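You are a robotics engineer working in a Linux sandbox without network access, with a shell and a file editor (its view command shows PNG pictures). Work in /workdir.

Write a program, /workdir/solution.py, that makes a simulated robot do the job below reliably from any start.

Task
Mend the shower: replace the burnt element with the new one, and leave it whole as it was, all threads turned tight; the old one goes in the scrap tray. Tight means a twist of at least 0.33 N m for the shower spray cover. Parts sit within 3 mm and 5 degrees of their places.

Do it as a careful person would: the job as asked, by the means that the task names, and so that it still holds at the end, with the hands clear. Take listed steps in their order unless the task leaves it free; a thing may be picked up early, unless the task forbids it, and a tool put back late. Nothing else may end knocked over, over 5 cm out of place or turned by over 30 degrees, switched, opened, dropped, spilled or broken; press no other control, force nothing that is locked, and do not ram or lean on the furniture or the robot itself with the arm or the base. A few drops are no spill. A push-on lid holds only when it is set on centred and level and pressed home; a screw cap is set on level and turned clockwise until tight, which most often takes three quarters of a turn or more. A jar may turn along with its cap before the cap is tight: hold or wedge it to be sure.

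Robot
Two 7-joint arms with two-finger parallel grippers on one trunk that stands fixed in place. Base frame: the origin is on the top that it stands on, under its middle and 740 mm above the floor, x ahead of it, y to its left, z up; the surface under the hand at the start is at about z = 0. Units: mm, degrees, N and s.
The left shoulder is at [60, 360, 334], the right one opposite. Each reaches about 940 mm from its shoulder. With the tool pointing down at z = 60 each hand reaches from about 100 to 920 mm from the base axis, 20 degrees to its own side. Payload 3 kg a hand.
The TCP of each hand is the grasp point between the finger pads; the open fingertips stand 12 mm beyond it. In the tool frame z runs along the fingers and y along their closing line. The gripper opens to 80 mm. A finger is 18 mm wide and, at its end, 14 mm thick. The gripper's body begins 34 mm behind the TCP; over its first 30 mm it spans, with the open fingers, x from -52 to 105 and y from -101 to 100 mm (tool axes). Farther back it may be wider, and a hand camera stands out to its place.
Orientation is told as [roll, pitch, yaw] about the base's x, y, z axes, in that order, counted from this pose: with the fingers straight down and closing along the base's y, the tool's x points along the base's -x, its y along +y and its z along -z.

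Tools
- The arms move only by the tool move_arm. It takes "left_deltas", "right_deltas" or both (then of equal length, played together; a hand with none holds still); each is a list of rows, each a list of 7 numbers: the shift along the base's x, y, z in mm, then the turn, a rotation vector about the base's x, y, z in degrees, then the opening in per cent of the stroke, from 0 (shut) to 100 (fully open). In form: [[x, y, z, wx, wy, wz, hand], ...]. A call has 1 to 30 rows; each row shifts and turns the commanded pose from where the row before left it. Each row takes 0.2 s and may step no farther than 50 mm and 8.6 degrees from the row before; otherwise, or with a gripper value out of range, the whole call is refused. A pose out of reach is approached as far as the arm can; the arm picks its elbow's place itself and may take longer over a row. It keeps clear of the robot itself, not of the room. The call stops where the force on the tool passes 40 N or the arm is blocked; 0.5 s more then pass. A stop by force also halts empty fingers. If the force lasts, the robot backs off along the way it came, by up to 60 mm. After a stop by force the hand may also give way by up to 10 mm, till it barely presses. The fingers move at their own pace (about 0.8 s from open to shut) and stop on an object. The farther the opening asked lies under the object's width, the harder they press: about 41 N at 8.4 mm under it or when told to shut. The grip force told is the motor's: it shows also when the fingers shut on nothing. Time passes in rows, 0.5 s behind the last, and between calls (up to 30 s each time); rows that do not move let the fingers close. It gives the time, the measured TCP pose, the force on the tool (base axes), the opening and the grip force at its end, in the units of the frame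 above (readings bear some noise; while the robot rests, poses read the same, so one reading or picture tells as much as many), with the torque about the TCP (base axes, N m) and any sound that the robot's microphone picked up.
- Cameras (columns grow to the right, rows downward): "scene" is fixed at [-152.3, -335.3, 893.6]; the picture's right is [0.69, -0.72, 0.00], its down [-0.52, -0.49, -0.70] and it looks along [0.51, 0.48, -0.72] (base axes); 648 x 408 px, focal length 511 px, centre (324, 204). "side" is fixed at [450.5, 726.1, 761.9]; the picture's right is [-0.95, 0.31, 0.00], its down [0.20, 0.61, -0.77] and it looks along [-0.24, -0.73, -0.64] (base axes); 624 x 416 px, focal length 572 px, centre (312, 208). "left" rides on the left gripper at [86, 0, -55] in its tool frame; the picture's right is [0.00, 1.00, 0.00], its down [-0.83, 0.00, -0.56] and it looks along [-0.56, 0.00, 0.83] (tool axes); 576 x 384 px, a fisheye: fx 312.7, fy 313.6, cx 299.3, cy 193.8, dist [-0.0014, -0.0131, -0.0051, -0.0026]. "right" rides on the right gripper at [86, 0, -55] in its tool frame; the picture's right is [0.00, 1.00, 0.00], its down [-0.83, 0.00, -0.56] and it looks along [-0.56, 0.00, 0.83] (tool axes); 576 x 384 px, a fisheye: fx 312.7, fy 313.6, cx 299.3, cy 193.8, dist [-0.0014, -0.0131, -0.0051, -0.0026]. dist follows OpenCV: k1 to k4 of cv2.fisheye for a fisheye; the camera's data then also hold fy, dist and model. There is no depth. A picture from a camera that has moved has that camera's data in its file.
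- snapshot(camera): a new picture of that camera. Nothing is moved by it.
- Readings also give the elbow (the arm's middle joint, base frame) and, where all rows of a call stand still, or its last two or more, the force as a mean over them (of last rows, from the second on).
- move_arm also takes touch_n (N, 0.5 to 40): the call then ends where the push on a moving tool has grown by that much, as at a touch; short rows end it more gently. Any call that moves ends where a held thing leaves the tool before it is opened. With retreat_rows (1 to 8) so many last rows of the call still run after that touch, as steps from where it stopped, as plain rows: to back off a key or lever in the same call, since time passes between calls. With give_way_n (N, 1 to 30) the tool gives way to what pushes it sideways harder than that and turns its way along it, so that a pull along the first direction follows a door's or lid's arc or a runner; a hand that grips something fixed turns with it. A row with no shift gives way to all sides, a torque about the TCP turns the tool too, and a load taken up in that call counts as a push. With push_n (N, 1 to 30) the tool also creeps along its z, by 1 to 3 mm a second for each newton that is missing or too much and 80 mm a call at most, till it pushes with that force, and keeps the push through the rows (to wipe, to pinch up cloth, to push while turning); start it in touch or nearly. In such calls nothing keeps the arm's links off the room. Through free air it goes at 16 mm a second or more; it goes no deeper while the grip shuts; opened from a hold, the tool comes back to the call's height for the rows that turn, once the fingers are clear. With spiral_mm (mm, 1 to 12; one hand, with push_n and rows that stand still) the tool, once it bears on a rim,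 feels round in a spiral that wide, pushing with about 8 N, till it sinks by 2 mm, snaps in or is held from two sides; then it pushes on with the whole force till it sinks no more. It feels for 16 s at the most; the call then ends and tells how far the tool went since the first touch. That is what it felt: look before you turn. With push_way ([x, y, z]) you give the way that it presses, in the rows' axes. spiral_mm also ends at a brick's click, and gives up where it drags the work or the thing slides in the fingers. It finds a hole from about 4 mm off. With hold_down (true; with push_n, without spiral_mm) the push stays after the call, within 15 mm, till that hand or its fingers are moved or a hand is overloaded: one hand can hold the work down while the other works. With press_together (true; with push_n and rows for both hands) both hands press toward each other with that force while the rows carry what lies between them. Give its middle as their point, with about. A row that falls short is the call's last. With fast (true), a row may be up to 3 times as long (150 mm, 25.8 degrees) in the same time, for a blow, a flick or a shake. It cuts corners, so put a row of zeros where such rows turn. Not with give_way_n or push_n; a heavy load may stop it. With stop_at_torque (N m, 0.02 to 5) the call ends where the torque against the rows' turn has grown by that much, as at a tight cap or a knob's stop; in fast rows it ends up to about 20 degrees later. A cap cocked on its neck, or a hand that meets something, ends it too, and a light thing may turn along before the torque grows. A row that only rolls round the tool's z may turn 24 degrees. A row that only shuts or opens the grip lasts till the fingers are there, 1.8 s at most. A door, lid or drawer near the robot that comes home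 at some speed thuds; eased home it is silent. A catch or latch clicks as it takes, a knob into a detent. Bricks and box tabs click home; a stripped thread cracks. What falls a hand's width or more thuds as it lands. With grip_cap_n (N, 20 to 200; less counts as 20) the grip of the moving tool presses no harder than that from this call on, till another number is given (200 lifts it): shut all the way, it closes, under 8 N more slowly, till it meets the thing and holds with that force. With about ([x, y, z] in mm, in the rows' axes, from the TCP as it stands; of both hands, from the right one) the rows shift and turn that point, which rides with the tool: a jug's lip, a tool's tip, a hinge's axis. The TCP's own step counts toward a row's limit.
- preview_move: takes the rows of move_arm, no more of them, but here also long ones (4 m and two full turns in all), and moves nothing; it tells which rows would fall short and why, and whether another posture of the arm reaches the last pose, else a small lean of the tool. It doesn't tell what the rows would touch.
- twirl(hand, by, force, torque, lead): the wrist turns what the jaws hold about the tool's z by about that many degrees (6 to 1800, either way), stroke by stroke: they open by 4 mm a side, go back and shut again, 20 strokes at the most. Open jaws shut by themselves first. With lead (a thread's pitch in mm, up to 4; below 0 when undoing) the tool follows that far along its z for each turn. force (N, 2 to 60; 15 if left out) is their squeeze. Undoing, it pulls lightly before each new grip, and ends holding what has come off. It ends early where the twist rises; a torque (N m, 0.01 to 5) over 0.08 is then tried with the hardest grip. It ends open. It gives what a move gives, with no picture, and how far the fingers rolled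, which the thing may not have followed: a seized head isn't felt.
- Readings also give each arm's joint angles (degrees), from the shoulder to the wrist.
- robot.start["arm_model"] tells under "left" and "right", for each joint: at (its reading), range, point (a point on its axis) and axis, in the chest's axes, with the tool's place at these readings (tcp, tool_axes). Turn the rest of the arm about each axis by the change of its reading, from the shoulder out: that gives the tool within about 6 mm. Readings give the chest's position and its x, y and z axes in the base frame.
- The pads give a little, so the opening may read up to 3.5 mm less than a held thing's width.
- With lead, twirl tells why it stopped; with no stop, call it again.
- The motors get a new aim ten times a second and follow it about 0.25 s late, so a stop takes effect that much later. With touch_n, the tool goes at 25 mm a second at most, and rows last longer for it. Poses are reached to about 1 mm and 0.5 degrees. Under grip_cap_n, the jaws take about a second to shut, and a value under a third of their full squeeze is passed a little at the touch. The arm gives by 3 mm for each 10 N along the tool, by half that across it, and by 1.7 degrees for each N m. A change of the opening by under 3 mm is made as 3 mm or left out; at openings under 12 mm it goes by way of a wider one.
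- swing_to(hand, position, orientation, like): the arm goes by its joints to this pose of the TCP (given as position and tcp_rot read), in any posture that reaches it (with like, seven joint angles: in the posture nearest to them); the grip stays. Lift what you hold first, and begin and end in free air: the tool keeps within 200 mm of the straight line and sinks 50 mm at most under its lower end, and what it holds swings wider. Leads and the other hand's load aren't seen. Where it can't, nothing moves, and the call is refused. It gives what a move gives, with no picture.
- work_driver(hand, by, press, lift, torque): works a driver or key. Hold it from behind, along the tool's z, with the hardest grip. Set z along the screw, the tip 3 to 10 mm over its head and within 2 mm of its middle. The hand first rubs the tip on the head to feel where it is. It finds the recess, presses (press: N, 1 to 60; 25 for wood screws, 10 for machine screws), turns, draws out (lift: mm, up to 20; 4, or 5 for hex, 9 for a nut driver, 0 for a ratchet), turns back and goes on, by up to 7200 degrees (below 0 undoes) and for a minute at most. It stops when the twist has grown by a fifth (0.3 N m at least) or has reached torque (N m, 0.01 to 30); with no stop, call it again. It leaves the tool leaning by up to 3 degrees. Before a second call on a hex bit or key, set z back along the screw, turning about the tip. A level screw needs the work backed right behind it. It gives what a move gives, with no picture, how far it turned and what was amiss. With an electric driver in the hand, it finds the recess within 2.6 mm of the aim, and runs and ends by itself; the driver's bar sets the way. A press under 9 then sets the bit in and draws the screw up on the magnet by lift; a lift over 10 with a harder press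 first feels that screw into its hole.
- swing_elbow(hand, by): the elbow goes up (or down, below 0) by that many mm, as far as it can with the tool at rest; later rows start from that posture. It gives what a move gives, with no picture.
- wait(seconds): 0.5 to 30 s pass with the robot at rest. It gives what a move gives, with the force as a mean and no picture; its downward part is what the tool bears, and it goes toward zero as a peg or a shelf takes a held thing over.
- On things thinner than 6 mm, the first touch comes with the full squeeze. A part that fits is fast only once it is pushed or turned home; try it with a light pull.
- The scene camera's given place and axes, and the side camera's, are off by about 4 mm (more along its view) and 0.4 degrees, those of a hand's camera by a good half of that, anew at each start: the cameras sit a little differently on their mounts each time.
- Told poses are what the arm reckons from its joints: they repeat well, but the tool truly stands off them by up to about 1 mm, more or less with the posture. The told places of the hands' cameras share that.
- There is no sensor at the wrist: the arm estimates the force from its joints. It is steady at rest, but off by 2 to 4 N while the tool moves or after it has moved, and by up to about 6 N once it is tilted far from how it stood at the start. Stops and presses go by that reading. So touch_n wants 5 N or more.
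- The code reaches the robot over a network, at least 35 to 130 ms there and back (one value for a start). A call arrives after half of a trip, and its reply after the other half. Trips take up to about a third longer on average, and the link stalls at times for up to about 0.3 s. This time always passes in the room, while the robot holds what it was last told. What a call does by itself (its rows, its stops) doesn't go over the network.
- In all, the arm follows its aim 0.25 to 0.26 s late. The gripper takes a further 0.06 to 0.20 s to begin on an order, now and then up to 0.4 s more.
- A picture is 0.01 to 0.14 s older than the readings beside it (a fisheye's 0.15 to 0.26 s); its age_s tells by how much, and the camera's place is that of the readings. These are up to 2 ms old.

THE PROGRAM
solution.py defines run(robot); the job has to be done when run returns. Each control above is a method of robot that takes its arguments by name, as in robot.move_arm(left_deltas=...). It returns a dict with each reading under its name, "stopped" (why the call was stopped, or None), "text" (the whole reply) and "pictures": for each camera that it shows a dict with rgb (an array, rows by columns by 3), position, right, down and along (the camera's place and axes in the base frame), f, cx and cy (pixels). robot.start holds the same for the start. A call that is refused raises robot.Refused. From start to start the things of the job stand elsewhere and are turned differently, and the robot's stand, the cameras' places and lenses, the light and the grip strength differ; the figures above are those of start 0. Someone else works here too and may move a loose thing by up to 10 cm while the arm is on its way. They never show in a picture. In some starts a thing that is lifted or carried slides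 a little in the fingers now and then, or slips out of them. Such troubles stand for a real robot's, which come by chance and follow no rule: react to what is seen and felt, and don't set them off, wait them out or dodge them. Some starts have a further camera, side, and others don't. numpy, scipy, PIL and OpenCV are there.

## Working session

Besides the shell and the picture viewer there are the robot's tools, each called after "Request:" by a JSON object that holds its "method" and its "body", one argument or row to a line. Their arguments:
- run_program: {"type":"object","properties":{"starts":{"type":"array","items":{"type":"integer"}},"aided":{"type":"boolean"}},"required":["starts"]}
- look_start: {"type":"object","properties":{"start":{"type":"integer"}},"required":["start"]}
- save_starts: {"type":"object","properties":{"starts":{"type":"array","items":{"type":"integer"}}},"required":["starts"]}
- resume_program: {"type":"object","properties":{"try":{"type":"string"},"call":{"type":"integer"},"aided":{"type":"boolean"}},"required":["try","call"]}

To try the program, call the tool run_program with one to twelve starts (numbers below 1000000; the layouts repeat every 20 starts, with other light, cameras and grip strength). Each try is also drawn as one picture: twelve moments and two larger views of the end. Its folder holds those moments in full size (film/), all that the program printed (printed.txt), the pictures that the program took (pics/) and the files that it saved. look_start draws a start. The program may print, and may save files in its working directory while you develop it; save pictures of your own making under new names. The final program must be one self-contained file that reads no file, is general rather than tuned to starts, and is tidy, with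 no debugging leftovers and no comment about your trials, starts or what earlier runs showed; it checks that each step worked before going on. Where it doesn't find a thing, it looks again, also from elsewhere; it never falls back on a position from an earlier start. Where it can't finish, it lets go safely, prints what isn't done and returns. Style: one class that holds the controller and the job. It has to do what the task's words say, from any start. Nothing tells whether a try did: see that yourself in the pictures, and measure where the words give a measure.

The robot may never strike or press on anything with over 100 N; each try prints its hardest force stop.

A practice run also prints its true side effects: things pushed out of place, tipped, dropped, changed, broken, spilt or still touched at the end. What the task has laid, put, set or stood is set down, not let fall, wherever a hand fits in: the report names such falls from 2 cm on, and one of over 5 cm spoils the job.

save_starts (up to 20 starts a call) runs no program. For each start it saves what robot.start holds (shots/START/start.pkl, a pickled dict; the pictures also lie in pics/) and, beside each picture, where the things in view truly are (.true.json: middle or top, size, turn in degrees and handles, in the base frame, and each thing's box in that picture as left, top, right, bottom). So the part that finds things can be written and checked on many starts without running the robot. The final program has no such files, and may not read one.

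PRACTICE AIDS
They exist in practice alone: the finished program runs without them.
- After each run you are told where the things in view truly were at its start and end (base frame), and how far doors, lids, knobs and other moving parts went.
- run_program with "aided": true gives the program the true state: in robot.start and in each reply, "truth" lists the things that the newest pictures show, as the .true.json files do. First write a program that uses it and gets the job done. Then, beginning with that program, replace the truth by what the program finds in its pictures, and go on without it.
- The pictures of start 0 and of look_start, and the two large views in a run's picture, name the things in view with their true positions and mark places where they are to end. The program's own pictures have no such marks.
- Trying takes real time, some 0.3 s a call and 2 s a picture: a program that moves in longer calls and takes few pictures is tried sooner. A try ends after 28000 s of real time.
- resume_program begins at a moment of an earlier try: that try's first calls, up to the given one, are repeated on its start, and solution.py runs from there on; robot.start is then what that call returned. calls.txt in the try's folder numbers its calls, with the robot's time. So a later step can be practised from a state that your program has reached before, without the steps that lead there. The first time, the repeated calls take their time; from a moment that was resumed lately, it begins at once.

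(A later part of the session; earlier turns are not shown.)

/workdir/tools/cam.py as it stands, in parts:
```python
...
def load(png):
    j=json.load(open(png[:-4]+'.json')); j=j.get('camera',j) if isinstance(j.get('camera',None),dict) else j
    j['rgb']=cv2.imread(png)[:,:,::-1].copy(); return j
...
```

```bash
cd /workdir; cat tools/mock.py | head -150
```

```text
"""A crude stand-in for the robot, to shake out slips of the pen: python3 tools/mock.py layout slip_rate seed"""
import sys, random, numpy as np, importlib.util
sys.path.insert(0,'/workdir/tools'); from data import truth
spec=importlib.util.spec_from_file_location('solution','/workdir/solution.py'); S=importlib.util.module_from_spec(spec); spec.loader.exec_module(S)
from scipy.spatial.transform import Rotation as Rot
L,RATE,SEED=int(sys.argv[1]),float(sys.argv[2]),int(sys.argv[3]); random.seed(SEED)
T=truth(L); P=S.PARTS; UP=S.UP; at=S.at
AX=np.array(T['shower spray cover']['centre'][:2],float); TRAY=AX+[-15,185]
class Robot:
    class Refused(Exception): pass
    def __init__(s):
        s.t=0; s.n=0; s.cmd={h:(np.array([640.,250*d,400]),S.attitude(0)) for h,d in S.SIDE.items()}; s.now=dict(s.cmd)
        s.w=dict.fromkeys(S.SIDE,80.); s.held=dict.fromkeys(S.SIDE); s.j={h:s.est(h) for h in S.SIDE}; s.F=dict.fromkeys(S.SIDE,0.)
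        s.stack=['burnt element','chamber','strainer','cover']; s.rise=0; s.loose=0
        e=T['new element']; s.table={'new element':(at(e['centre'],11.5),S.heading(e['yaw']+90+180*(SEED%2)))}
        s.start=dict(s.reply(),**{'chest position':[0,0,334],'arm_model':{h:{'point':[None,np.array([60,360*d,0.])]} for h,d in S.SIDE.items()}})
    def est(s,h):
        p,R=s.cmd[h]; return S.SIDE[h]*(S.yaw_and_lean(R)[0]-S.bearing(p-207*R[:,2]-[60,360*S.SIDE[h],0]))
    def top(s): return (P[s.stack[-1]]['top']+s.rise*(s.stack[-1]=='cover')+s.loose) if s.stack else 92
    def reply(s,**k):
        r=dict(t=s.t,stopped=None,text='',heard=None); r.update(k)
        for h,(p,R) in s.now.items():
            r.update({h+'_position':p.round(1).tolist(),h+'_tcp_rot':Rot.from_matrix(R@S.DOWN).as_euler('xyz',degrees=True).round(1).tolist(),h+'_wrist_force':[0,0,s.F[h]],h+'_gripper_width':s.w[h],h+'_grasp_force':0,h+'_elbow':[60,360*S.SIDE[h],650],h+'_joint angles':[0]*6+[s.j[h]]})
        return r
    def preview_move(s,**k): return dict(text='every row is in reach')
    def snapshot(s,camera):
        p,R=s.now[camera]; s.t+=.3; M=np.array([[0,1,0],[-0.8284,0,-0.5602],[-0.5602,0,0.8284]])@R.T
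        return dict(pictures={camera:dict(rgb=np.full((384,576,3),99,np.uint8),position=p+R@S.CAMERA,right=M[0],down=M[1],along=M[2],f=312,fy=312,cx=299,cy=193,dist=[0,0,0,0])})
    def twirl(s,hand,**k): s.rise=0; s.t+=25; s.held[hand]=None; s.w[hand]=70; return s.reply(stopped='the twist rose to the torque asked for')
    def release(s,h,drop=False):
        name=s.held[h]; s.held[h]=None; p,R=s.now[h]
        if name in s.stack or name in s.held.values(): return
        if S.apart(p,AX)<5 and name!='burnt element': s.stack.append(name); s.rise=6.3; s.loose=1.4*('push' in P[name] and not s.snapped)
        else:
            c=p+R@s.rel[0]; a=R@s.rel[1]
            if S.apart(c,AX)<110: c=c+[130,0,0]
            s.table[name]=(at(c,11.5),S.heading(S.bearing(a)))
    def move_arm(s,touch_n=None,grip_cap_n=None,stop_at_torque=None,**k):
        (key,rows),=k.items(); h=key[:-7]; heard=None; s.t+=.6; s.n+=1; assert 1<=len(rows)<=30
        for r in rows:
            w=np.array(r[3:6]); p,R=s.cmd[h]; assert all(type(v) is float for v in r),r
            if np.linalg.norm(r[:3])>50 or np.linalg.norm(w)>(24 if np.linalg.norm(np.cross(w,R[:,2]))<.5 else 8.6) or not 0<=r[6]<=100: print('ROW',r); raise SystemExit
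            s.t+=.2; before=s.est(h); p,R=s.cmd[h]=(p+r[:3],S.turn(w)@R); s.j[h]+=S.wrap(s.est(h)-before)
            if not -209<s.j[h]<119 and abs(R[2,2])>.9: print('J7',h,round(s.j[h]),p.round())
            name=s.held[h]; near=S.apart(p,AX)<5; low,high=-99,9999
            if name in s.stack:
                if name=='cover': s.rise=min(6.3,s.rise+w[2]/180)
                if name=='cover' and s.rise<6: low=high=s.z0+(s.rise-s.r0)
                elif p[2]>s.z0+8: s.stack.pop(); s.loose=0; s.snapped=False
            elif name and near: low=P[name]['top']-P[name]['depth']+P[name].get('thread',0)+1.4*('push' in P[name] and not s.snapped)
            elif name: low=P[name]['height']-P[name]['depth'] if 'rings' in P[name] else 4*(S.apart(p,TRAY)<50)-(S.element_points(*s.rel)@R[2]).min()
            elif near and s.w[h]<10: low=s.top()+12
            q=at(p,np.clip(p[2],low,high)); s.F[h]=3.3*(q[2]-p[2]); s.now[h]=(q,R)
            if near and s.F[h]>22:
                if name and 'push' in P[name] and not s.snapped: s.snapped=True; heard='snap'
                elif not name and s.loose: s.loose=0; heard='snap'
            if s.F[h]>(touch_n or 40): s.cmd[h]=s.now[h]; s.F[h]=0; return s.reply(stopped='touch')
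            want=r[6]*.8
            if name and want>s.w[h]+1: s.release(h); name=None
            elif name and name not in s.stack and q[2]>low+3 and random.random()<RATE: print('   (slip)',name,q.round()); s.release(h); s.w[h]=0; s.cmd[h]=s.now[h]; return s.reply(stopped='left the tool')
            if not name:
                got=None
                if want<5 and s.w[h]>25:
                    o=[x for x in S.SIDE if x!=h][0]
                    if near and s.stack and q[2]-12<s.top(): got=s.stack[-1]; s.z0=q[2]; s.r0=s.rise; s.rel=(12.5*UP,UP)
                    elif s.held[o] and np.linalg.norm(s.now[o][0]-q)<40: got=s.held[o]; s.rel=(12.5*UP,UP)
                    for n,(c,a) in list(s.table.items()):
                        if S.apart(c,q)<24 and q[2]<70: got=n; s.rel=(R.T@(c-q),R.T@a) if 'rings' not in P[n] else (0*UP,UP); del s.table[n]
                s.held[h]=got; s.snapped=False
                s.w[h]=want if not got else 46 if 'element' in got and abs(s.rel[1][1])>.8 else P[got]['width']
        return s.reply(heard=heard)
R=Robot()
S.past_the_hand=lambda *a:None; S.without=lambda v,*a:v
S.find_shower=lambda v:AX.copy(); S.find_leaflet=lambda v:S.block((AX[0]+335,48),0,(100,230),270,slope=2.0)
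S.find_cradle=lambda v,a:dict(plate=S.block(a,0,(64,86),15),cheeks=S.block(a,0,(42,72),67),pipe=S.block(a+[70,0],0,(36,11),68))
S.find_board=lambda v,name,*a:(TRAY,0) if name=='red' else (AX+[-31,-176],0)
S.loose_things=lambda v,look,*a,**k:[at(c,14) for n,(c,_) in R.table.items() if P[n]['look']==look]
S.wears_seal=lambda *a:True; S.find_toppled=lambda *a:None
S.spray_holes=lambda v,t:t; S.fit_mount=lambda *a:(np.zeros(6),AX.copy(),0)
S.find_standing=lambda v,part,near,least=0:next((c[:2] for n,(c,_) in R.table.items() if P[n] is part and S.apart(c,near)<15),None)
S.find_lying=lambda v,look,near,solids,reach=20:next(((c,a,1) for n,(c,a) in R.table.items() if 'element' in n and P[n]['look']==look and S.apart(c,near)<reach),None)
S.find_pair=lambda *a:(np.array([.3,.8]),80.)
S.sample=lambda v,name,g:1.*(name=='seen')+(name=='red')*(1-S.in_all(v,name,g))
S.in_any=lambda v,name,g:((g[...,0]>0)&((g[...,0]<AX[0]+230)|(abs(g[...,1]-48)>260))&(g[...,0]<700)&(abs(g[...,1])<680))*1.
S.in_all=lambda v,name,g:(np.linalg.norm(g[...,:2]-R.table.get('burnt element',(np.zeros(3),))[0][:2],axis=-1)<12)*1.
import traceback; S.ValueError=type("Never",(Exception,),{})
S.run(R); print('layout',L,'t',round(R.t),'calls',R.n,R.stack,R.rise,{n:c[:2].round().tolist() for n,(c,_) in R.table.items()},'tray',TRAY)
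```

```bash
cd /workdir; sed -i "s/h+'_joint angles':\[0\]\*6+\[s.j\[h\]\]/h+'_joint angles':[0]*6+[s.j[h]]/" tools/mock.py; (timeout 250 python3 -u tools/mock.py 3 0 1 | tail -3 | cut -c1-220) & (timeout 250 python3 -u tools/mock.py 14 0.01 2 | tail -8 | cut -c1-220) & wait
```

```text
The shower is mended.
layout 3 t 650 calls 421 ['new element', 'chamber', 'strainer', 'cover'] 0 {'burnt element': [260.0, 285.0]} tray [260. 285.]
   (slip) new element [ 424. -201.  102.]
Setback: the new element slipped out of the right hand
   (slip) cover [360.  37. 227.]
Setback: the cover slipped out of the left hand
The shower is mended.
layout 14 t 686 calls 441 ['new element', 'chamber', 'strainer', 'cover'] 0 {'burnt element': [210.0, 135.0]} tray [210. 135.]
```

```bash
cd /workdir; grep -n "#" solution.py | grep -v '^\S*\s*# [A-Z]' | cut -c1-160; grep -n "print(\|open(" solution.py; python3 -m pyflakes solution.py; sed -n 56,206p src/a_geometry.py | grep -n "^def " | wc -l
```

```text
30:# depth: how far under its top it is gripped; grip and push: forces to hold it and to snap it home;
31:# width: where it is gripped; thread: how far it is screwed down; look: the material that shows it;
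32:# rings: its outline as (height, radius); hole: the radius of its opening.
51:ELEMENT_ENDS = (-15.25, 10.5), (17.75, 5.5)  # middle and length of its ceramic head and base
52:CHAMBER_PIECES = (-12, 22, 31), (5, 27, 3), (17, 22, 21)  # middle, radius and length of neck, flange and skirt
57:TIPPING = -33  # the tool's pitch for a grip that is to give a part a quarter turn
1485:        deeper = np.clip(depth - 8, 0, 3)  # a shallow grip is tried deeper than is sure to be free
195:def footprint(part):
892:            points = cylinder(centre, axis, footprint(part), part["height"])
1008:        self.solids[name] = column(place, footprint(part), part["height"] if "rings" in part else 30)
1737:                print(f"Setback: {setback}")
1757:        print(f"Not done: {'; '.join(undone)}." if undone else "The shower is mended.")
26
python3.13: No module named pyflakes
```

```bash
cd /workdir; python3 - <<'E'
import ast,re
s=open('solution.py').read(); t=ast.parse(s)
names=[n.name for n in ast.walk(t) if isinstance(n,ast.FunctionDef)]+[x.id for n in t.body if isinstance(n,ast.Assign) for tt in n.targets for x in ast.walk(tt) if isinstance(x,ast.Name)]
print('unused:',[n for n in names if len(re.findall(r'\b'+n+r'\b',s))<2])
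for f in ast.walk(t):
    if isinstance(f,ast.FunctionDef):
        st={x.id for x in ast.walk(f) if isinstance(x,ast.Name) and isinstance(x.ctx,ast.Store)}|{a.arg for a in f.args.args}
        ld={x.id for x in ast.walk(f) if isinstance(x,ast.Name) and isinstance(x.ctx,ast.Load)}
        u=st-ld-{'_','self'}
        if u: print(f.name,u)
E
tail -4 solution.py; md5sum solution.py; cp -r src src_060
```

```text
unused: ['run', '__init__']


def run(robot):
    ShowerRepair(robot).mend()
60d6180cebad9ae54284b1b216640eba  solution.py
```

Request:
{"method": "run_program", "body": {
  "starts": [200,201,202,203,204,205,206,207,208,209,210,211]
}}

```text
start 200: the program ran to its end; ended at 798 s after 541 calls; force stops 0; side effects: none; picture: runs/060_start200/film.png
truly, at the start (base frame, mm): new element middle [339.0, -185.0, 12.0], turned 160.0 degrees; shower spray cover middle [275.0, 0.0, 121.0], turned -90.0 degrees; scrap top [260.0, 185.0, 4.0], turned -90.0 degrees; electric shower leaflet middle [489.0, -133.0, 133.0], turned -104.0 degrees; scrap tray middle [260.0, 185.0, 15.0], turned -90.0 degrees
truly, at the end (base frame, mm): red shower seal middle [275.0, 0.0, 113.0], turned -90.0 degrees; shower strainer middle [275.0, 1.0, 138.0], turned -91.0 degrees; new element middle [275.0, 0.0, 110.0], turned -88.0 degrees; blue heating chamber middle [275.0, 0.0, 113.0], turned -90.0 degrees; shower spray cover middle [275.0, 0.0, 121.0], turned -35.0 degrees; burnt element middle [266.0, 183.0, 15.0], turned -70.0 degrees; scrap top [260.0, 185.0, 4.0], turned -90.0 degrees
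The shower is mended.

start 201: the program ran to its end; ended at 753 s after 539 calls; force stops 0; side effects: none; picture: runs/060_start201/film.png
truly, at the start (base frame, mm): new element middle [304.0, -244.0, 12.0], turned -52.0 degrees; shower spray cover middle [275.0, 0.0, 121.0], turned -90.0 degrees; scrap top [260.0, 185.0, 4.0], turned -90.0 degrees; electric shower leaflet middle [604.0, 23.0, 133.0], turned -91.0 degrees; scrap tray middle [260.0, 185.0, 15.0], turned -90.0 degrees
truly, at the end (base frame, mm): shower strainer middle [275.0, 0.0, 138.0], turned -83.0 degrees; new element middle [275.0, 0.0, 110.0], turned 91.0 degrees; shower spray cover middle [275.0, 0.0, 121.0], turned -35.0 degrees; burnt element middle [265.0, 189.0, 16.0], turned 113.0 degrees; scrap top [260.0, 185.0, 4.0], turned -90.0 degrees
Setback: the strainer slipped out of the right hand
The shower is mended.

start 202: the program ran to its end; ended at 1280 s after 972 calls; force stops 0; side effects: none; picture: runs/060_start202/film.png
truly, at the start (base frame, mm): new element middle [202.0, -95.0, 12.0], turned 136.0 degrees; shower spray cover middle [275.0, 0.0, 121.0], turned -90.0 degrees; scrap top [260.0, 185.0, 4.0], turned -90.0 degrees; electric shower leaflet middle [553.0, -60.0, 133.0], turned -107.0 degrees
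truly, at the end (base frame, mm): 
Setback: the new element slipped out of the left hand
Setback: the chamber slipped out of the right hand
Setback: the chamber slipped out of the right hand
Setback: the chamber was not found standing
Setback: the chamber was not found standing
Setback: the chamber was not found standing
Setback: the chamber was not found standing
Setback: the chamber was not found standing
Setback: the chamber was not found standing
Setback: the chamber was not found standing
Not done: put back the chamber; have the seal on the chamber; put back the strainer; screw on the cover.

start 203: the program ran to its end; ended at 894 s after 614 calls; force stops 0; side effects: none; picture: runs/060_start203/film.png
truly, at the start (base frame, mm): new element middle [175.0, -62.0, 12.0], turned 70.0 degrees; shower spray cover middle [275.0, 100.0, 121.0], turned -90.0 degrees; scrap top [260.0, 285.0, 4.0], turned -90.0 degrees; electric shower leaflet middle [527.0, 131.0, 133.0], turned -99.0 degrees; scrap tray middle [260.0, 285.0, 15.0], turned -90.0 degrees
truly, at the end (base frame, mm): red shower seal middle [275.0, 100.0, 113.0], turned -90.0 degrees; shower strainer middle [274.0, 100.0, 138.0], turned -87.0 degrees; new element middle [275.0, 100.0, 110.0], turned -90.0 degrees; blue heating chamber middle [275.0, 100.0, 113.0], turned -90.0 degrees; shower spray cover middle [275.0, 100.0, 121.0], turned -60.0 degrees; burnt element middle [282.0, 254.0, 15.0], turned -71.0 degrees; scrap top [260.0, 285.0, 4.0], turned -90.0 degrees
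The shower is mended.

start 204: the program ran to its end; ended at 1109 s after 697 calls; force stops 1, the hardest at 40 N; side effects: none; picture: runs/060_start204/film.png
truly, at the start (base frame, mm): new element middle [297.0, -151.0, 12.0], turned -77.0 degrees; shower spray cover middle [225.0, -50.0, 121.0], turned -90.0 degrees; scrap top [210.0, 135.0, 4.0], turned -90.0 degrees; electric shower leaflet middle [491.0, -13.0, 133.0], turned -74.0 degrees
truly, at the end (base frame, mm): new element middle [225.0, -50.0, 110.0], turned 90.0 degrees; shower spray cover middle [225.0, -50.0, 121.0], turned -26.0 degrees; burnt element middle [201.0, 139.0, 16.0], turned 130.0 degrees; scrap top [202.0, 137.0, 4.0], turned -90.0 degrees
Setback: the burnt element slipped out of the left hand
Setback: something is in the way of the burnt element
Setback: the cover slipped out of the left hand
The shower is mended.

start 205: the program ran to its end; ended at 840 s after 562 calls; force stops 0; side effects: none; picture: runs/060_start205/film.png
truly, at the start (base frame, mm): new element middle [279.0, 14.0, 11.0], turned 90.0 degrees; shower spray cover middle [275.0, -100.0, 121.0], turned -90.0 degrees; scrap top [260.0, 85.0, 4.0], turned -90.0 degrees; electric shower leaflet middle [577.0, -41.0, 133.0], turned -70.0 degrees
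truly, at the end (base frame, mm): new element middle [275.0, -100.0, 110.0], turned 92.0 degrees; shower spray cover middle [275.0, -100.0, 121.0], turned -63.0 degrees; burnt element middle [268.0, 92.0, 16.0], turned 106.0 degrees; scrap top [260.0, 89.0, 4.0], turned -90.0 degrees
The shower is mended.

start 206: the program ran to its end; ended at 822 s after 574 calls; force stops 0; side effects: none; picture: runs/060_start206/film.png
truly, at the start (base frame, mm): new element middle [227.0, -140.0, 19.0], turned -117.0 degrees; shower spray cover middle [275.0, 100.0, 121.0], turned -90.0 degrees; scrap top [260.0, 285.0, 4.0], turned -90.0 degrees; electric shower leaflet middle [631.0, 231.0, 133.0], turned -97.0 degrees; scrap tray middle [260.0, 285.0, 15.0], turned -90.0 degrees
truly, at the end (base frame, mm): shower strainer middle [275.0, 100.0, 138.0], turned -89.0 degrees; new element middle [275.0, 100.0, 110.0], turned -90.0 degrees; shower spray cover middle [275.0, 100.0, 121.0], turned -58.0 degrees; burnt element middle [277.0, 300.0, 16.0], turned 126.0 degrees; scrap top [260.0, 285.0, 4.0], turned -90.0 degrees
The shower is mended.

start 207: the program ran to its end; ended at 937 s after 642 calls; force stops 2, the hardest at 40 N; side effects: none; picture: runs/060_start207/film.png
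truly, at the start (base frame, mm): new element middle [242.0, 114.0, 11.0], turned 90.0 degrees; shower spray cover middle [275.0, 0.0, 121.0], turned -90.0 degrees; scrap top [260.0, 185.0, 4.0], turned -90.0 degrees; electric shower leaflet middle [566.0, -8.0, 133.0], turned -89.0 degrees
truly, at the end (base frame, mm): new element middle [275.0, 0.0, 110.0], turned 90.0 degrees; shower spray cover middle [275.0, 0.0, 121.0], turned -86.0 degrees; burnt element middle [265.0, 190.0, 16.0], turned 112.0 degrees; scrap top [260.0, 189.0, 4.0], turned -90.0 degrees
Setback: the cover slipped out of the right hand
Setback: the cover was not gripped
The shower is mended.

start 208: the program ran to its end; ended at 719 s after 507 calls; force stops 0; side effects: none; picture: runs/060_start208/film.png
truly, at the start (base frame, mm): new element middle [170.0, -152.0, 12.0], turned -88.0 degrees; shower spray cover middle [275.0, 0.0, 121.0], turned -90.0 degrees; scrap top [260.0, 185.0, 4.0], turned -90.0 degrees; electric shower leaflet middle [652.0, -29.0, 133.0], turned -94.0 degrees
truly, at the end (base frame, mm): red shower seal middle [275.0, 0.0, 113.0], turned -90.0 degrees; new element middle [275.0, 0.0, 110.0], turned -89.0 degrees; blue heating chamber middle [275.0, 0.0, 113.0], turned -90.0 degrees; shower spray cover middle [275.0, 0.0, 121.0], turned -32.0 degrees; burnt element middle [263.0, 192.0, 16.0], turned 114.0 degrees; scrap top [260.0, 185.0, 4.0], turned -90.0 degrees
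The shower is mended.

start 209: the program ran to its end; ended at 838 s after 539 calls; force stops 0; side effects: none; picture: runs/060_start209/film.png
truly, at the start (base frame, mm): new element middle [166.0, -98.0, 12.0], turned 158.0 degrees; shower spray cover middle [275.0, 0.0, 121.0], turned -90.0 degrees; scrap top [260.0, 185.0, 4.0], turned -90.0 degrees; electric shower leaflet middle [595.0, 53.0, 133.0], turned -72.0 degrees
truly, at the end (base frame, mm): red shower seal middle [275.0, 0.0, 113.0], turned -91.0 degrees; new element middle [275.0, 0.0, 110.0], turned -90.0 degrees; blue heating chamber middle [275.0, 0.0, 113.0], turned -91.0 degrees; shower spray cover middle [275.0, 0.0, 121.0], turned -35.0 degrees; burnt element middle [264.0, 181.0, 15.0], turned -71.0 degrees; scrap top [260.0, 185.0, 4.0], turned -90.0 degrees
The shower is mended.

start 210: the program ran to its end; ended at 816 s after 557 calls; force stops 0; side effects: none; picture: runs/060_start210/film.png
truly, at the start (base frame, mm): new element middle [239.0, -138.0, 12.0], turned -59.0 degrees; shower spray cover middle [225.0, 50.0, 121.0], turned -90.0 degrees; scrap top [210.0, 235.0, 4.0], turned -90.0 degrees; electric shower leaflet middle [470.0, -28.0, 133.0], turned -105.0 degrees
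truly, at the end (base frame, mm): shower strainer middle [226.0, 49.0, 138.0], turned -89.0 degrees; new element middle [225.0, 50.0, 110.0], turned -89.0 degrees; shower spray cover middle [225.0, 50.0, 121.0], turned -34.0 degrees; burnt element middle [213.0, 239.0, 16.0], turned 114.0 degrees; scrap top [210.0, 235.0, 4.0], turned -90.0 degrees
The shower is mended.

start 211: the program ran to its end; ended at 925 s after 613 calls; force stops 0; side effects: none; picture: runs/060_start211/film.png
truly, at the start (base frame, mm): new element middle [337.0, -190.0, 12.0], turned 106.0 degrees; shower spray cover middle [275.0, 0.0, 121.0], turned -90.0 degrees; scrap top [260.0, 185.0, 4.0], turned -90.0 degrees; electric shower leaflet middle [644.0, 17.0, 133.0], turned -91.0 degrees
truly, at the end (base frame, mm): red shower seal middle [276.0, 1.0, 113.0], turned -118.0 degrees; shower strainer middle [275.0, 0.0, 138.0], turned -91.0 degrees; new element middle [275.0, 0.0, 110.0], turned -90.0 degrees; blue heating chamber middle [275.0, 0.0, 113.0], turned -118.0 degrees; shower spray cover middle [275.0, 0.0, 121.0], turned -35.0 degrees; burnt element middle [264.0, 187.0, 16.0], turned 113.0 degrees; scrap top [260.0, 185.0, 4.0], turned -90.0 degrees
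Setback: the chamber slipped out of the right hand
The shower is mended.
```

```bash
cd /workdir; ls runs/060_start202; ls runs/060_start202/pics | wc -l; head -c 600 runs/060_start202/calls.txt
```

```text
calls.txt
film
film.png
pics
printed.txt
solution.py
204
1 2.6 s move_arm
2 5.8 s move_arm
3 6.5 s move_arm
4 6.6 s snapshot
5 7.4 s move_arm
6 7.4 s snapshot
7 10.5 s preview_move
8 13.8 s move_arm
9 15.7 s move_arm
10 16.9 s swing_elbow
11 17.1 s preview_move
12 20.5 s move_arm
13 23.8 s move_arm
14 24.8 s move_arm
15 25.6 s move_arm
16 25.6 s snapshot
17 26.4 s preview_move
18 29.9 s move_arm
19 30.8 s move_arm
20 31.6 s move_arm
21 31.6 s snapshot
22 32.3 s preview_move
23 35.5 s move_arm
24 36.2 s move_arm
25 36.3 s snapshot
26 37.1 s preview_move
27 40.5 s move_arm
28 42.6 s move_arm
29 42.8 s preview_move
30 46.9 s move_arm
31 50.0 s move_arm
```

View /workdir/runs/060_start202/film.png

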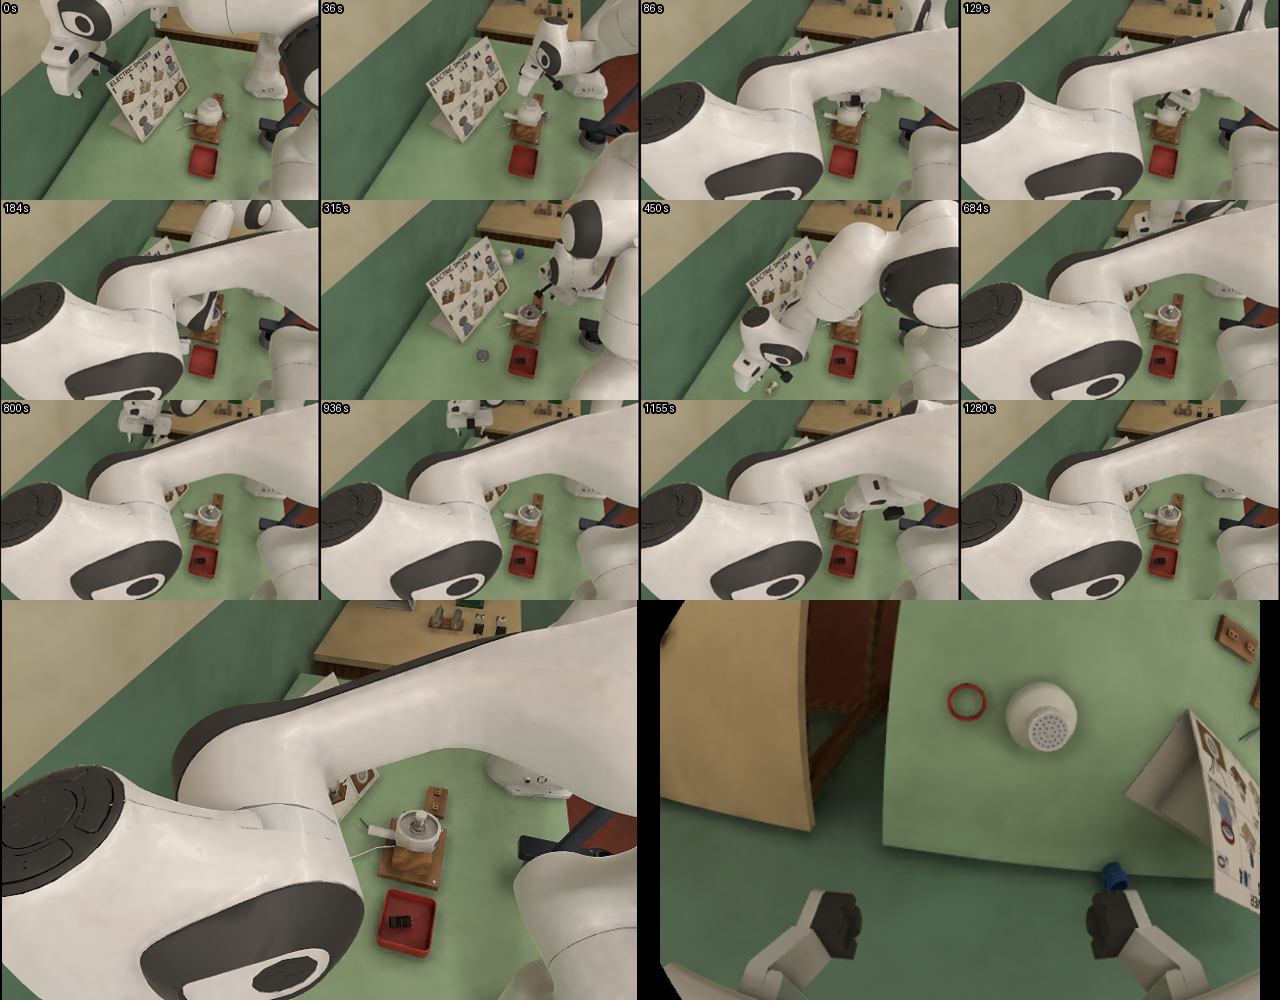

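```bash
cd /workdir; python3 - <<'E'
from PIL import Image, ImageDraw
S=[200,201,203,204,205,206,207,208,209,210,211]
W,H=420,263
im=Image.new('RGB',(W*4,H*3))
for i,s in enumerate(S):
    f=Image.open(f'runs/060_start{s}/film.png'); w,h=f.size
    c=f.crop((0,600,w//2,h)).resize((W,H)); ImageDraw.Draw(c).text((4,4),str(s),fill='yellow')
    im.paste(c,(i%4*W,i//4*H))
im.save('v/ends060.png')
E
ls runs/060_start202/film runs/060_start202/pics | head -40 | tr '\n' ' '; grep -c . runs/060_start202/calls.txt; grep -v "move_arm$\|snapshot$\|preview_move$\|swing_elbow$" runs/060_start20[47]/calls.txt | head
```

```text
runs/060_start202/film: 00_0s.png 01_36s.png 02_86s.png 03_129s.png 04_184s.png 05_315s.png 06_450s.png 07_684s.png 08_800s.png 09_936s.png 10_1155s.png 11_1280s.png  runs/060_start202/pics: 000_left.json 000_left.png 000_right.json 000_right.png 000_scene.json 000_scene.png 000_side.json 000_side.png 005_left.json 005_left.png 007_right.json 007_right.png 020_left.json 020_left.png 026_left.json 026_left.png 031_left.json 031_left.png 041_right.json 041_right.png 047_right.json 047_right.png 053_right.json 053_right.png 1000_right.json 972
runs/060_start204/calls.txt:677 1081.1 s twirl
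runs/060_start207/calls.txt:622 909.8 s twirl
```

View /workdir/v/ends060.png

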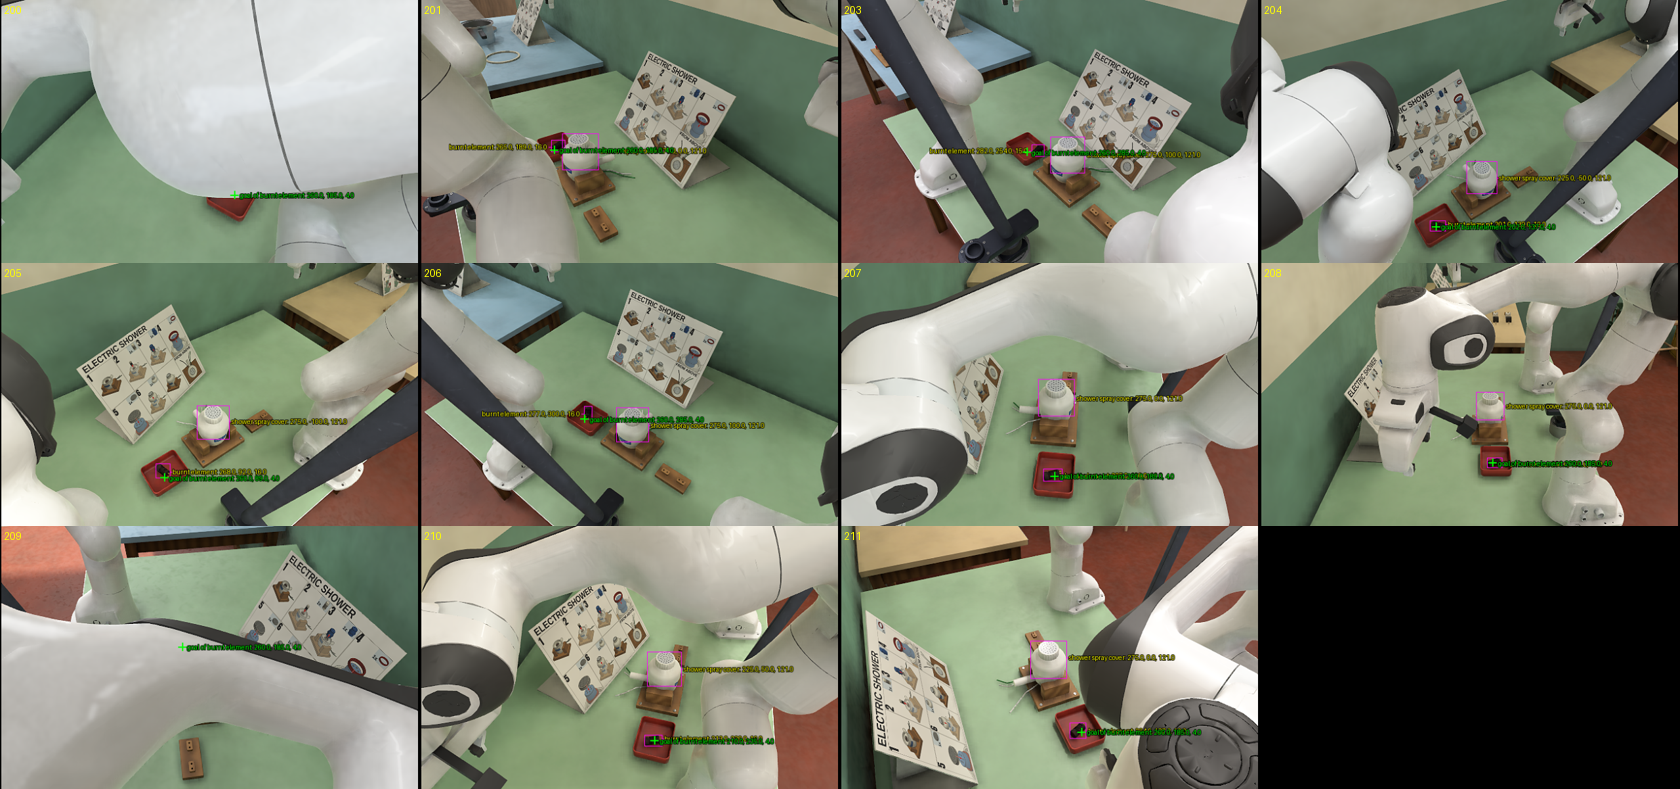

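```bash
cd /workdir; python3 - <<'E'
import json,glob,re,numpy as np
fs=sorted(glob.glob('runs/060_start202/pics/*.json'),key=lambda f:int(re.findall(r'/(\d+)_',f)[-1]))
print(json.load(open(fs[10])).keys())
for f in fs:
    n=int(re.findall(r'/(\d+)_',f)[-1])
    if 380<n<640:
        j=json.load(open(f)); p=np.array(j['position']); a=np.array(j['along']); print(f.split('/')[-1][:-5],p.round(),(p-a*p[2]/a[2])[:2].round(),end=' | ')
E
cat tools/show.py
```

```text
dict_keys(['position', 'right', 'down', 'along', 'f', 'cx', 'cy', 'fy', 'dist', 'model', 'age_s'])
415_right [ 448. -557.  196.] [ 337. -508.] | 423_right [ 377. -619.  101.] [ 398. -554.] | 432_right [ 321. -563.  101.] [ 387. -542.] | 446_right [ 353. -547.  195.] [ 473. -525.] | 450_right [ 341. -480.  173.] [ 456. -588.] | 455_right [ 384. -620.  173.] [ 418. -467.] | 484_right [ 713. -298.  335.] [ 533. -192.] | 490_right [ 585. -412.  321.] [ 653. -128.] | 494_right [ 699. -399.  320.] [ 573. -141.] | 499_right [ 626. -248.  383.] [ 556. -104.] | 503_right [ 625. -247.  378.] [ 557. -109.] | 508_right [ 234. -169.  399.] [198. -91.] | 518_right [235. 171. 458.] [189. 259.] | 527_right [ 404. -298.  398.] [ 367. -221.] | 532_right [405. 300. 398.] [322. 276.] | 567_right [ 690. -325.  336.] [ 553. -162.] | 572_right [ 585. -412.  320.] [ 655. -130.] | 576_right [ 700. -399.  320.] [ 573. -139.] | 582_right [ 625. -247.  383.] [ 555. -107.] | 586_right [ 625. -247.  378.] [ 556. -108.] | 591_right [ 235. -169.  399.] [196. -91.] | 602_right [234. 171. 459.] [189. 260.] | 610_right [ 404. -299.  398.] [ 368. -221.] | 615_right [404. 301. 400.] [322. 275.] | # show.py run start cols scale n1 n2 ... [c]
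exec(open('/workdir/tools/replay.py').read())
run, start, cols, sc = sys.argv[1], sys.argv[2], int(sys.argv[3]), float(sys.argv[4])
st = snaps(rundir(run, start)); cl = 'c' in sys.argv[5:]
ims, labs = [], []
for n in [int(a) for a in sys.argv[5:] if a != 'c']:
    v = view_of(st[n])
    for im in [bgr(v)] + ([classes(unhid(v))] if cl else []):
        ims.append(cv2.resize(im, None, fx=sc, fy=sc, interpolation=cv2.INTER_AREA if sc < 1 else cv2.INTER_CUBIC)); labs.append(f'{n} {st[n]["stack"][1:3]}')
cv2.imwrite('/workdir/v/show.png', montage(ims, cols, labs))
```

```bash
cd /workdir; python3 - <<'E'
from PIL import Image, ImageDraw
N=[415,423,432,446,450,455,484,490,494]
im=Image.new('RGB',(576*3,384*3))
for i,n in enumerate(N):
    c=Image.open(f'runs/060_start202/pics/{n}_right.png').convert('RGB'); ImageDraw.Draw(c).text((4,4),str(n),fill='yellow'); im.paste(c,(i%3*576,i//3*384))
im.save('v/p202.png')
E
sed -n '408,485p' runs/060_start202/calls.txt | awk '{printf "%s:%s%s ", $1,$2,substr($4,1,2)}'
```

```text
408:600.0mo 409:600.8mo 410:600.8sn 411:605.6pr 412:607.5mo 413:608.4sw 414:609.1mo 415:610.0sw 416:613.0mo 417:615.3mo 418:616.6mo 419:618.6sw 420:619.9pr 421:620.8pr 422:622.0pr 423:623.3pr 424:624.2sw 425:626.4mo 426:629.9mo 427:630.8mo 428:631.8mo 429:633.1mo 430:634.3mo 431:634.3pr 432:637.7mo 433:640.1mo 434:640.3pr 435:643.8mo 436:646.0mo 437:646.8mo 438:646.8sn 439:647.2pr 440:648.7mo 441:651.5mo 442:652.2mo 443:652.3sn 444:652.5pr 445:654.3mo 446:655.1mo 447:655.1sn 448:659.8pr 449:660.5mo 450:662.1mo 451:662.8mo 452:662.9sn 453:663.5pr 454:664.2mo 455:665.0mo 456:665.0sn 457:665.6pr 458:669.0mo 459:670.1sw 460:670.9mo 461:670.9sn 462:671.4pr 463:671.4pr 464:671.5pr 465:671.5pr 466:671.6pr 467:671.7pr 468:675.8mo 469:676.6sw 470:677.4mo 471:677.4sn 472:678.8sw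 473:678.8pr 474:679.7sw 475:683.8mo 476:685.0sw 477:686.5mo 478:687.2mo 479:687.3sn 480:687.8pr 481:692.0mo 482:693.8mo 483:694.5mo 484:694.6sn 485:695.8mo 
```

View /workdir/v/p202.png

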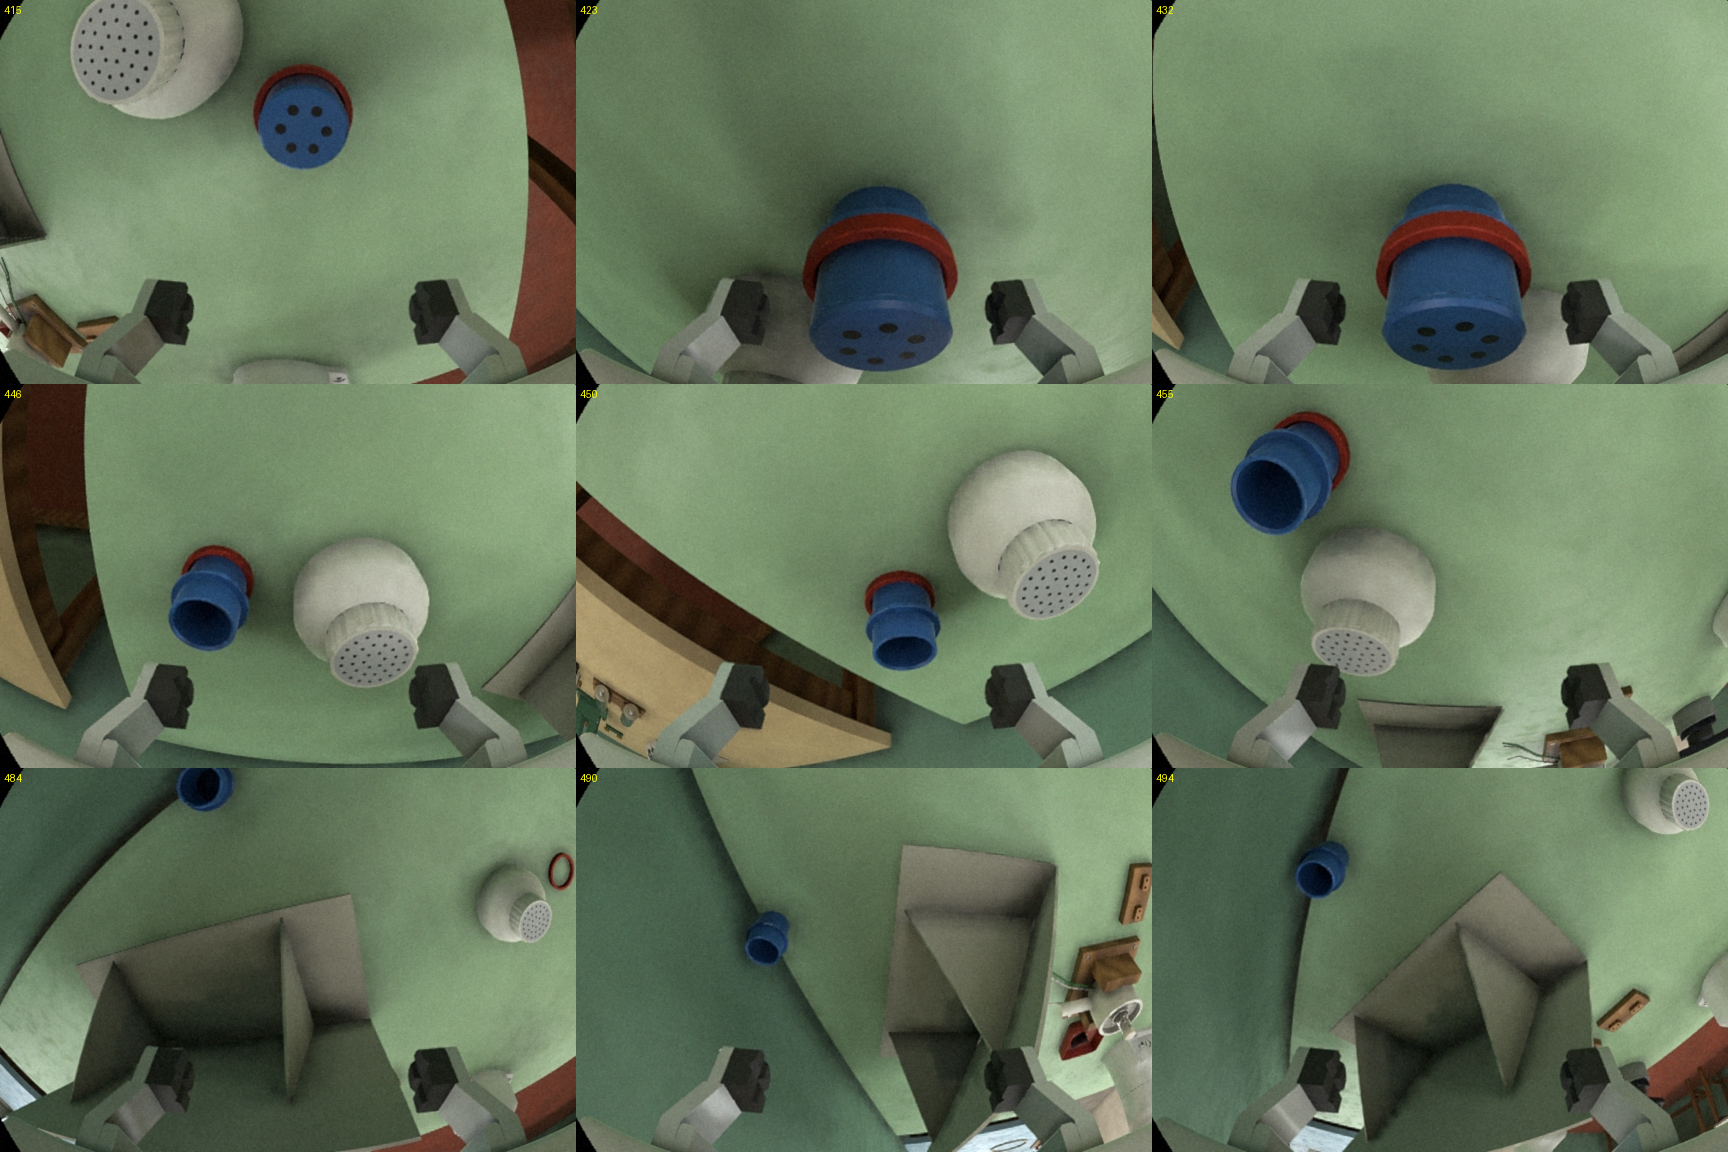

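```bash
cd /workdir; sed -n '504,540p' runs/059_start2/log.txt | grep -v "arc(\|press\|approach" | sed "s/  */ /g" | cut -c1-250; echo; for s in 0 11 12 15 16 18 2 3 4 5 8 9; do awk -v s=$s '/pick_toppled\(/{a=$0; sub(/.*pick_toppled/,"",a)} /set_toppled_down\(/{f=1;n=0} f&&/#.* move_/{n++; if(match($0,/ t[0-9]+ \[[^]]*\] \[[^]]*\]/)) {l=substr($0,RSTART,RLENGTH); if(n==1) l0=l}} f&&/touch_down\(|slipped/{print s, a, "->", l, ($0~/slipped/?"SLIP":""); f=0}' runs/059_start$s/log.txt; done
```

```text
 pick_toppled([561.4 -539.8 25.8], [-0.51 0.85 0.16])
 toppled_grips([561.4 -539.8 25.8], [-0.51 0.85 0.16]) -> <8>
 #211 move_ r n8 t299 [582.5,-574.3,91.8] [-0.1,-33.1,121.1] F[-2.6,0.4,-0.4] w73.6 g0.1 J[-41,39,16,99,8,72,-152] 
 #212 move_ r n1 t300 [583.4,-575.3,65.1] [0.0,-33.0,120.9] F[-1.6,1.5,0.7] w73.6 g0.1 J[-41,42,15,98,7,69,-152] 
 #213 move_ r n1 t300 [582.5,-574.0,64.0] [0.0,-33.0,120.9] F[-2.1,1.4,0.8] w73.6 g0.2 J[-41,42,15,99,7,69,-152] 
 #214 move_ r n1 t301 [582.5,-574.1,64.1] [0.0,-33.0,120.9] F[-2.1,1.3,0.8] w73.6 g0.1 J[-41,42,15,99,7,69,-152] 
 #215 move_ r n1 t302 [581.7,-574.6,65.4] [0.0,-33.0,120.9] F[-1.2,0.6,-0.1] w73.6 g0.2 J[-41,42,15,99,7,69,-152] 
 #216 move_ r n12 touch_n=9 t305 [568.7,-553.6,28.0] [0.0,-33.0,120.9] F[-0.3,-1.0,1.2] w73.6 g0.0 J[-40,43,15,103,8,63,-152] 
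 grip(right, 50, 25, slack=10)
 #217 move_ r n3 grip_cap_n=25 t307 [568.7,-553.8,28.0] [0.0,-33.0,120.9] F[-0.24,-1.01,1.24] w52.5 g22.5 J[-40,43,15,103,8,63,-152] 
 grip -> True
 #218 move_ r n4 t308 [568.8,-553.5,57.9] [0.0,-33.0,120.9] F[-1.9,0.2,0.3] w52.5 g22.7 J[-41,40,16,104,8,66,-152] 
 held blue heating chamber [561.0, -540.0, 55.0] t100
 set_toppled_down()
 set_down(right, <882>, 80)
 #220 move_ r n2 t311 [568.6,-553.7,126.3] [0.1,-33.0,120.9] F[-3.2,0.1,-1.5] w52.5 g22.6 J[-42,32,17,105,9,72,-151] 
 held blue heating chamber [561.0, -541.0, 124.0] t100
 #221 move_ r n14 t314 [487.6,-555.2,126.0] [38.9,-12.5,23.0] F[0.2,0.7,0.6] w52.5 g23.0 J[-40,22,6,123,29,68,-81] 
 held blue heating chamber [497.0, -544.0, 120.0] t84
 #222 move_ r n14 t317 [407.2,-546.5,126.6] [32.6,43.3,-53.2] F[-2.5,0.2,0.8] w52.5 g22.4 J[-39,16,-5,135,42,73,-8] 
 held blue heating chamber [415.0, -546.0, 106.0] t18
 #223 move_ r n5 t319 [382.6,-541.8,126.4] [4.4,56.4,-94.3] F[-0.3,2.3,-1.1] w40.8 g0.0 J[-40,15,-9,138,44,76,17] {'stopped': 'stopped in row 5 (right hand): the held thing left the tool; the commanded pose is now the measured one','stopped in row 5 
 held blue heating chamber [303.0, -657.0, 33.0] t162
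 !! RuntimeError: the chamber slipped out of the right hand
 !! RuntimeError: the chamber slipped out of the right hand

16 ([358.4 -199.6 32.3], [0.62 0.63 0.47]) ->  t276 [458.1,-211.1,59.3] [-0.2,18.8,80.1] 
16 ([462.5 -196.9 26.1], [0.20 0.97 0.16]) ->  t339 [542.1,-379.8,72.5] [-0.1,56.7,19.8] 
18 ([310.2 -73.6 27.5], [-0.00 0.00 1.00]) ->  t332 [416.3,-135.8,55.1] [0.1,57.2,100.3] 
18 ([424.6 -164.9 26.0], [-0.25 0.96 0.16]) ->  t397 [459.3,-199.1,71.7] [0.0,56.8,140.0] 
2 ([396.8 -146.3 26.1], [0.75 -0.64 0.16]) ->  t253 [567.6,-552.3,57.8] [0.1,18.9,-59.7] 
2 ([561.4 -539.8 25.8], [-0.51 0.85 0.16]) ->  t319 [382.6,-541.8,126.4] [4.4,56.4,-94.3] SLIP
2 ([318.9 -662.1 27.4], [0.00 0.00 1.00]) ->  t397 [361.6,195.2,55.3] [0.1,57.0,140.1] 
2 ([318.9 -662.1 27.4], [0.00 0.00 1.00]) ->  t411 [360.5,196.3,54.8] [-0.4,57.1,139.6] 
3 ([299.2 -101.9 33.9], [0.81 -0.07 0.58]) ->  t323 [441.6,-210.9,59.3] [-0.3,0.1,99.9] 
3 ([439.8 -196.4 29.6], [-0.11 0.93 0.34]) ->  t393 [439.1,-198.2,77.0] [-0.1,57.3,-39.8] 
5 ([398.8 -43.2 25.9], [0.57 -0.81 0.16]) ->  t298 [400.5,239.9,75.4] [0.0,0.0,179.8] 
5 ([391.9 237.8 26.1], [-0.05 -0.99 0.16]) ->  t375 [360.0,541.1,73.1] [-0.7,57.0,99.2] 
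8 ([541.5 -262.1 26.4], [-0.12 -0.99 0.12]) ->  t365 [428.7,-175.9,58.1] [-0.2,-19.1,159.9] 
9 ([521.4 -149.7 26.1], [-0.99 0.06 0.16]) ->  t302 [434.9,-149.6,58.4] [-0.1,38.0,60.3] 
9 ([432.5 -153.3 26.0], [0.49 0.86 0.16]) ->  t374 [401.8,-180.0,73.9] [-0.2,57.0,-19.9] 
```

```bash
cd /workdir; md5sum solution.py
```

```text
60d6180cebad9ae54284b1b216640eba  solution.py
```

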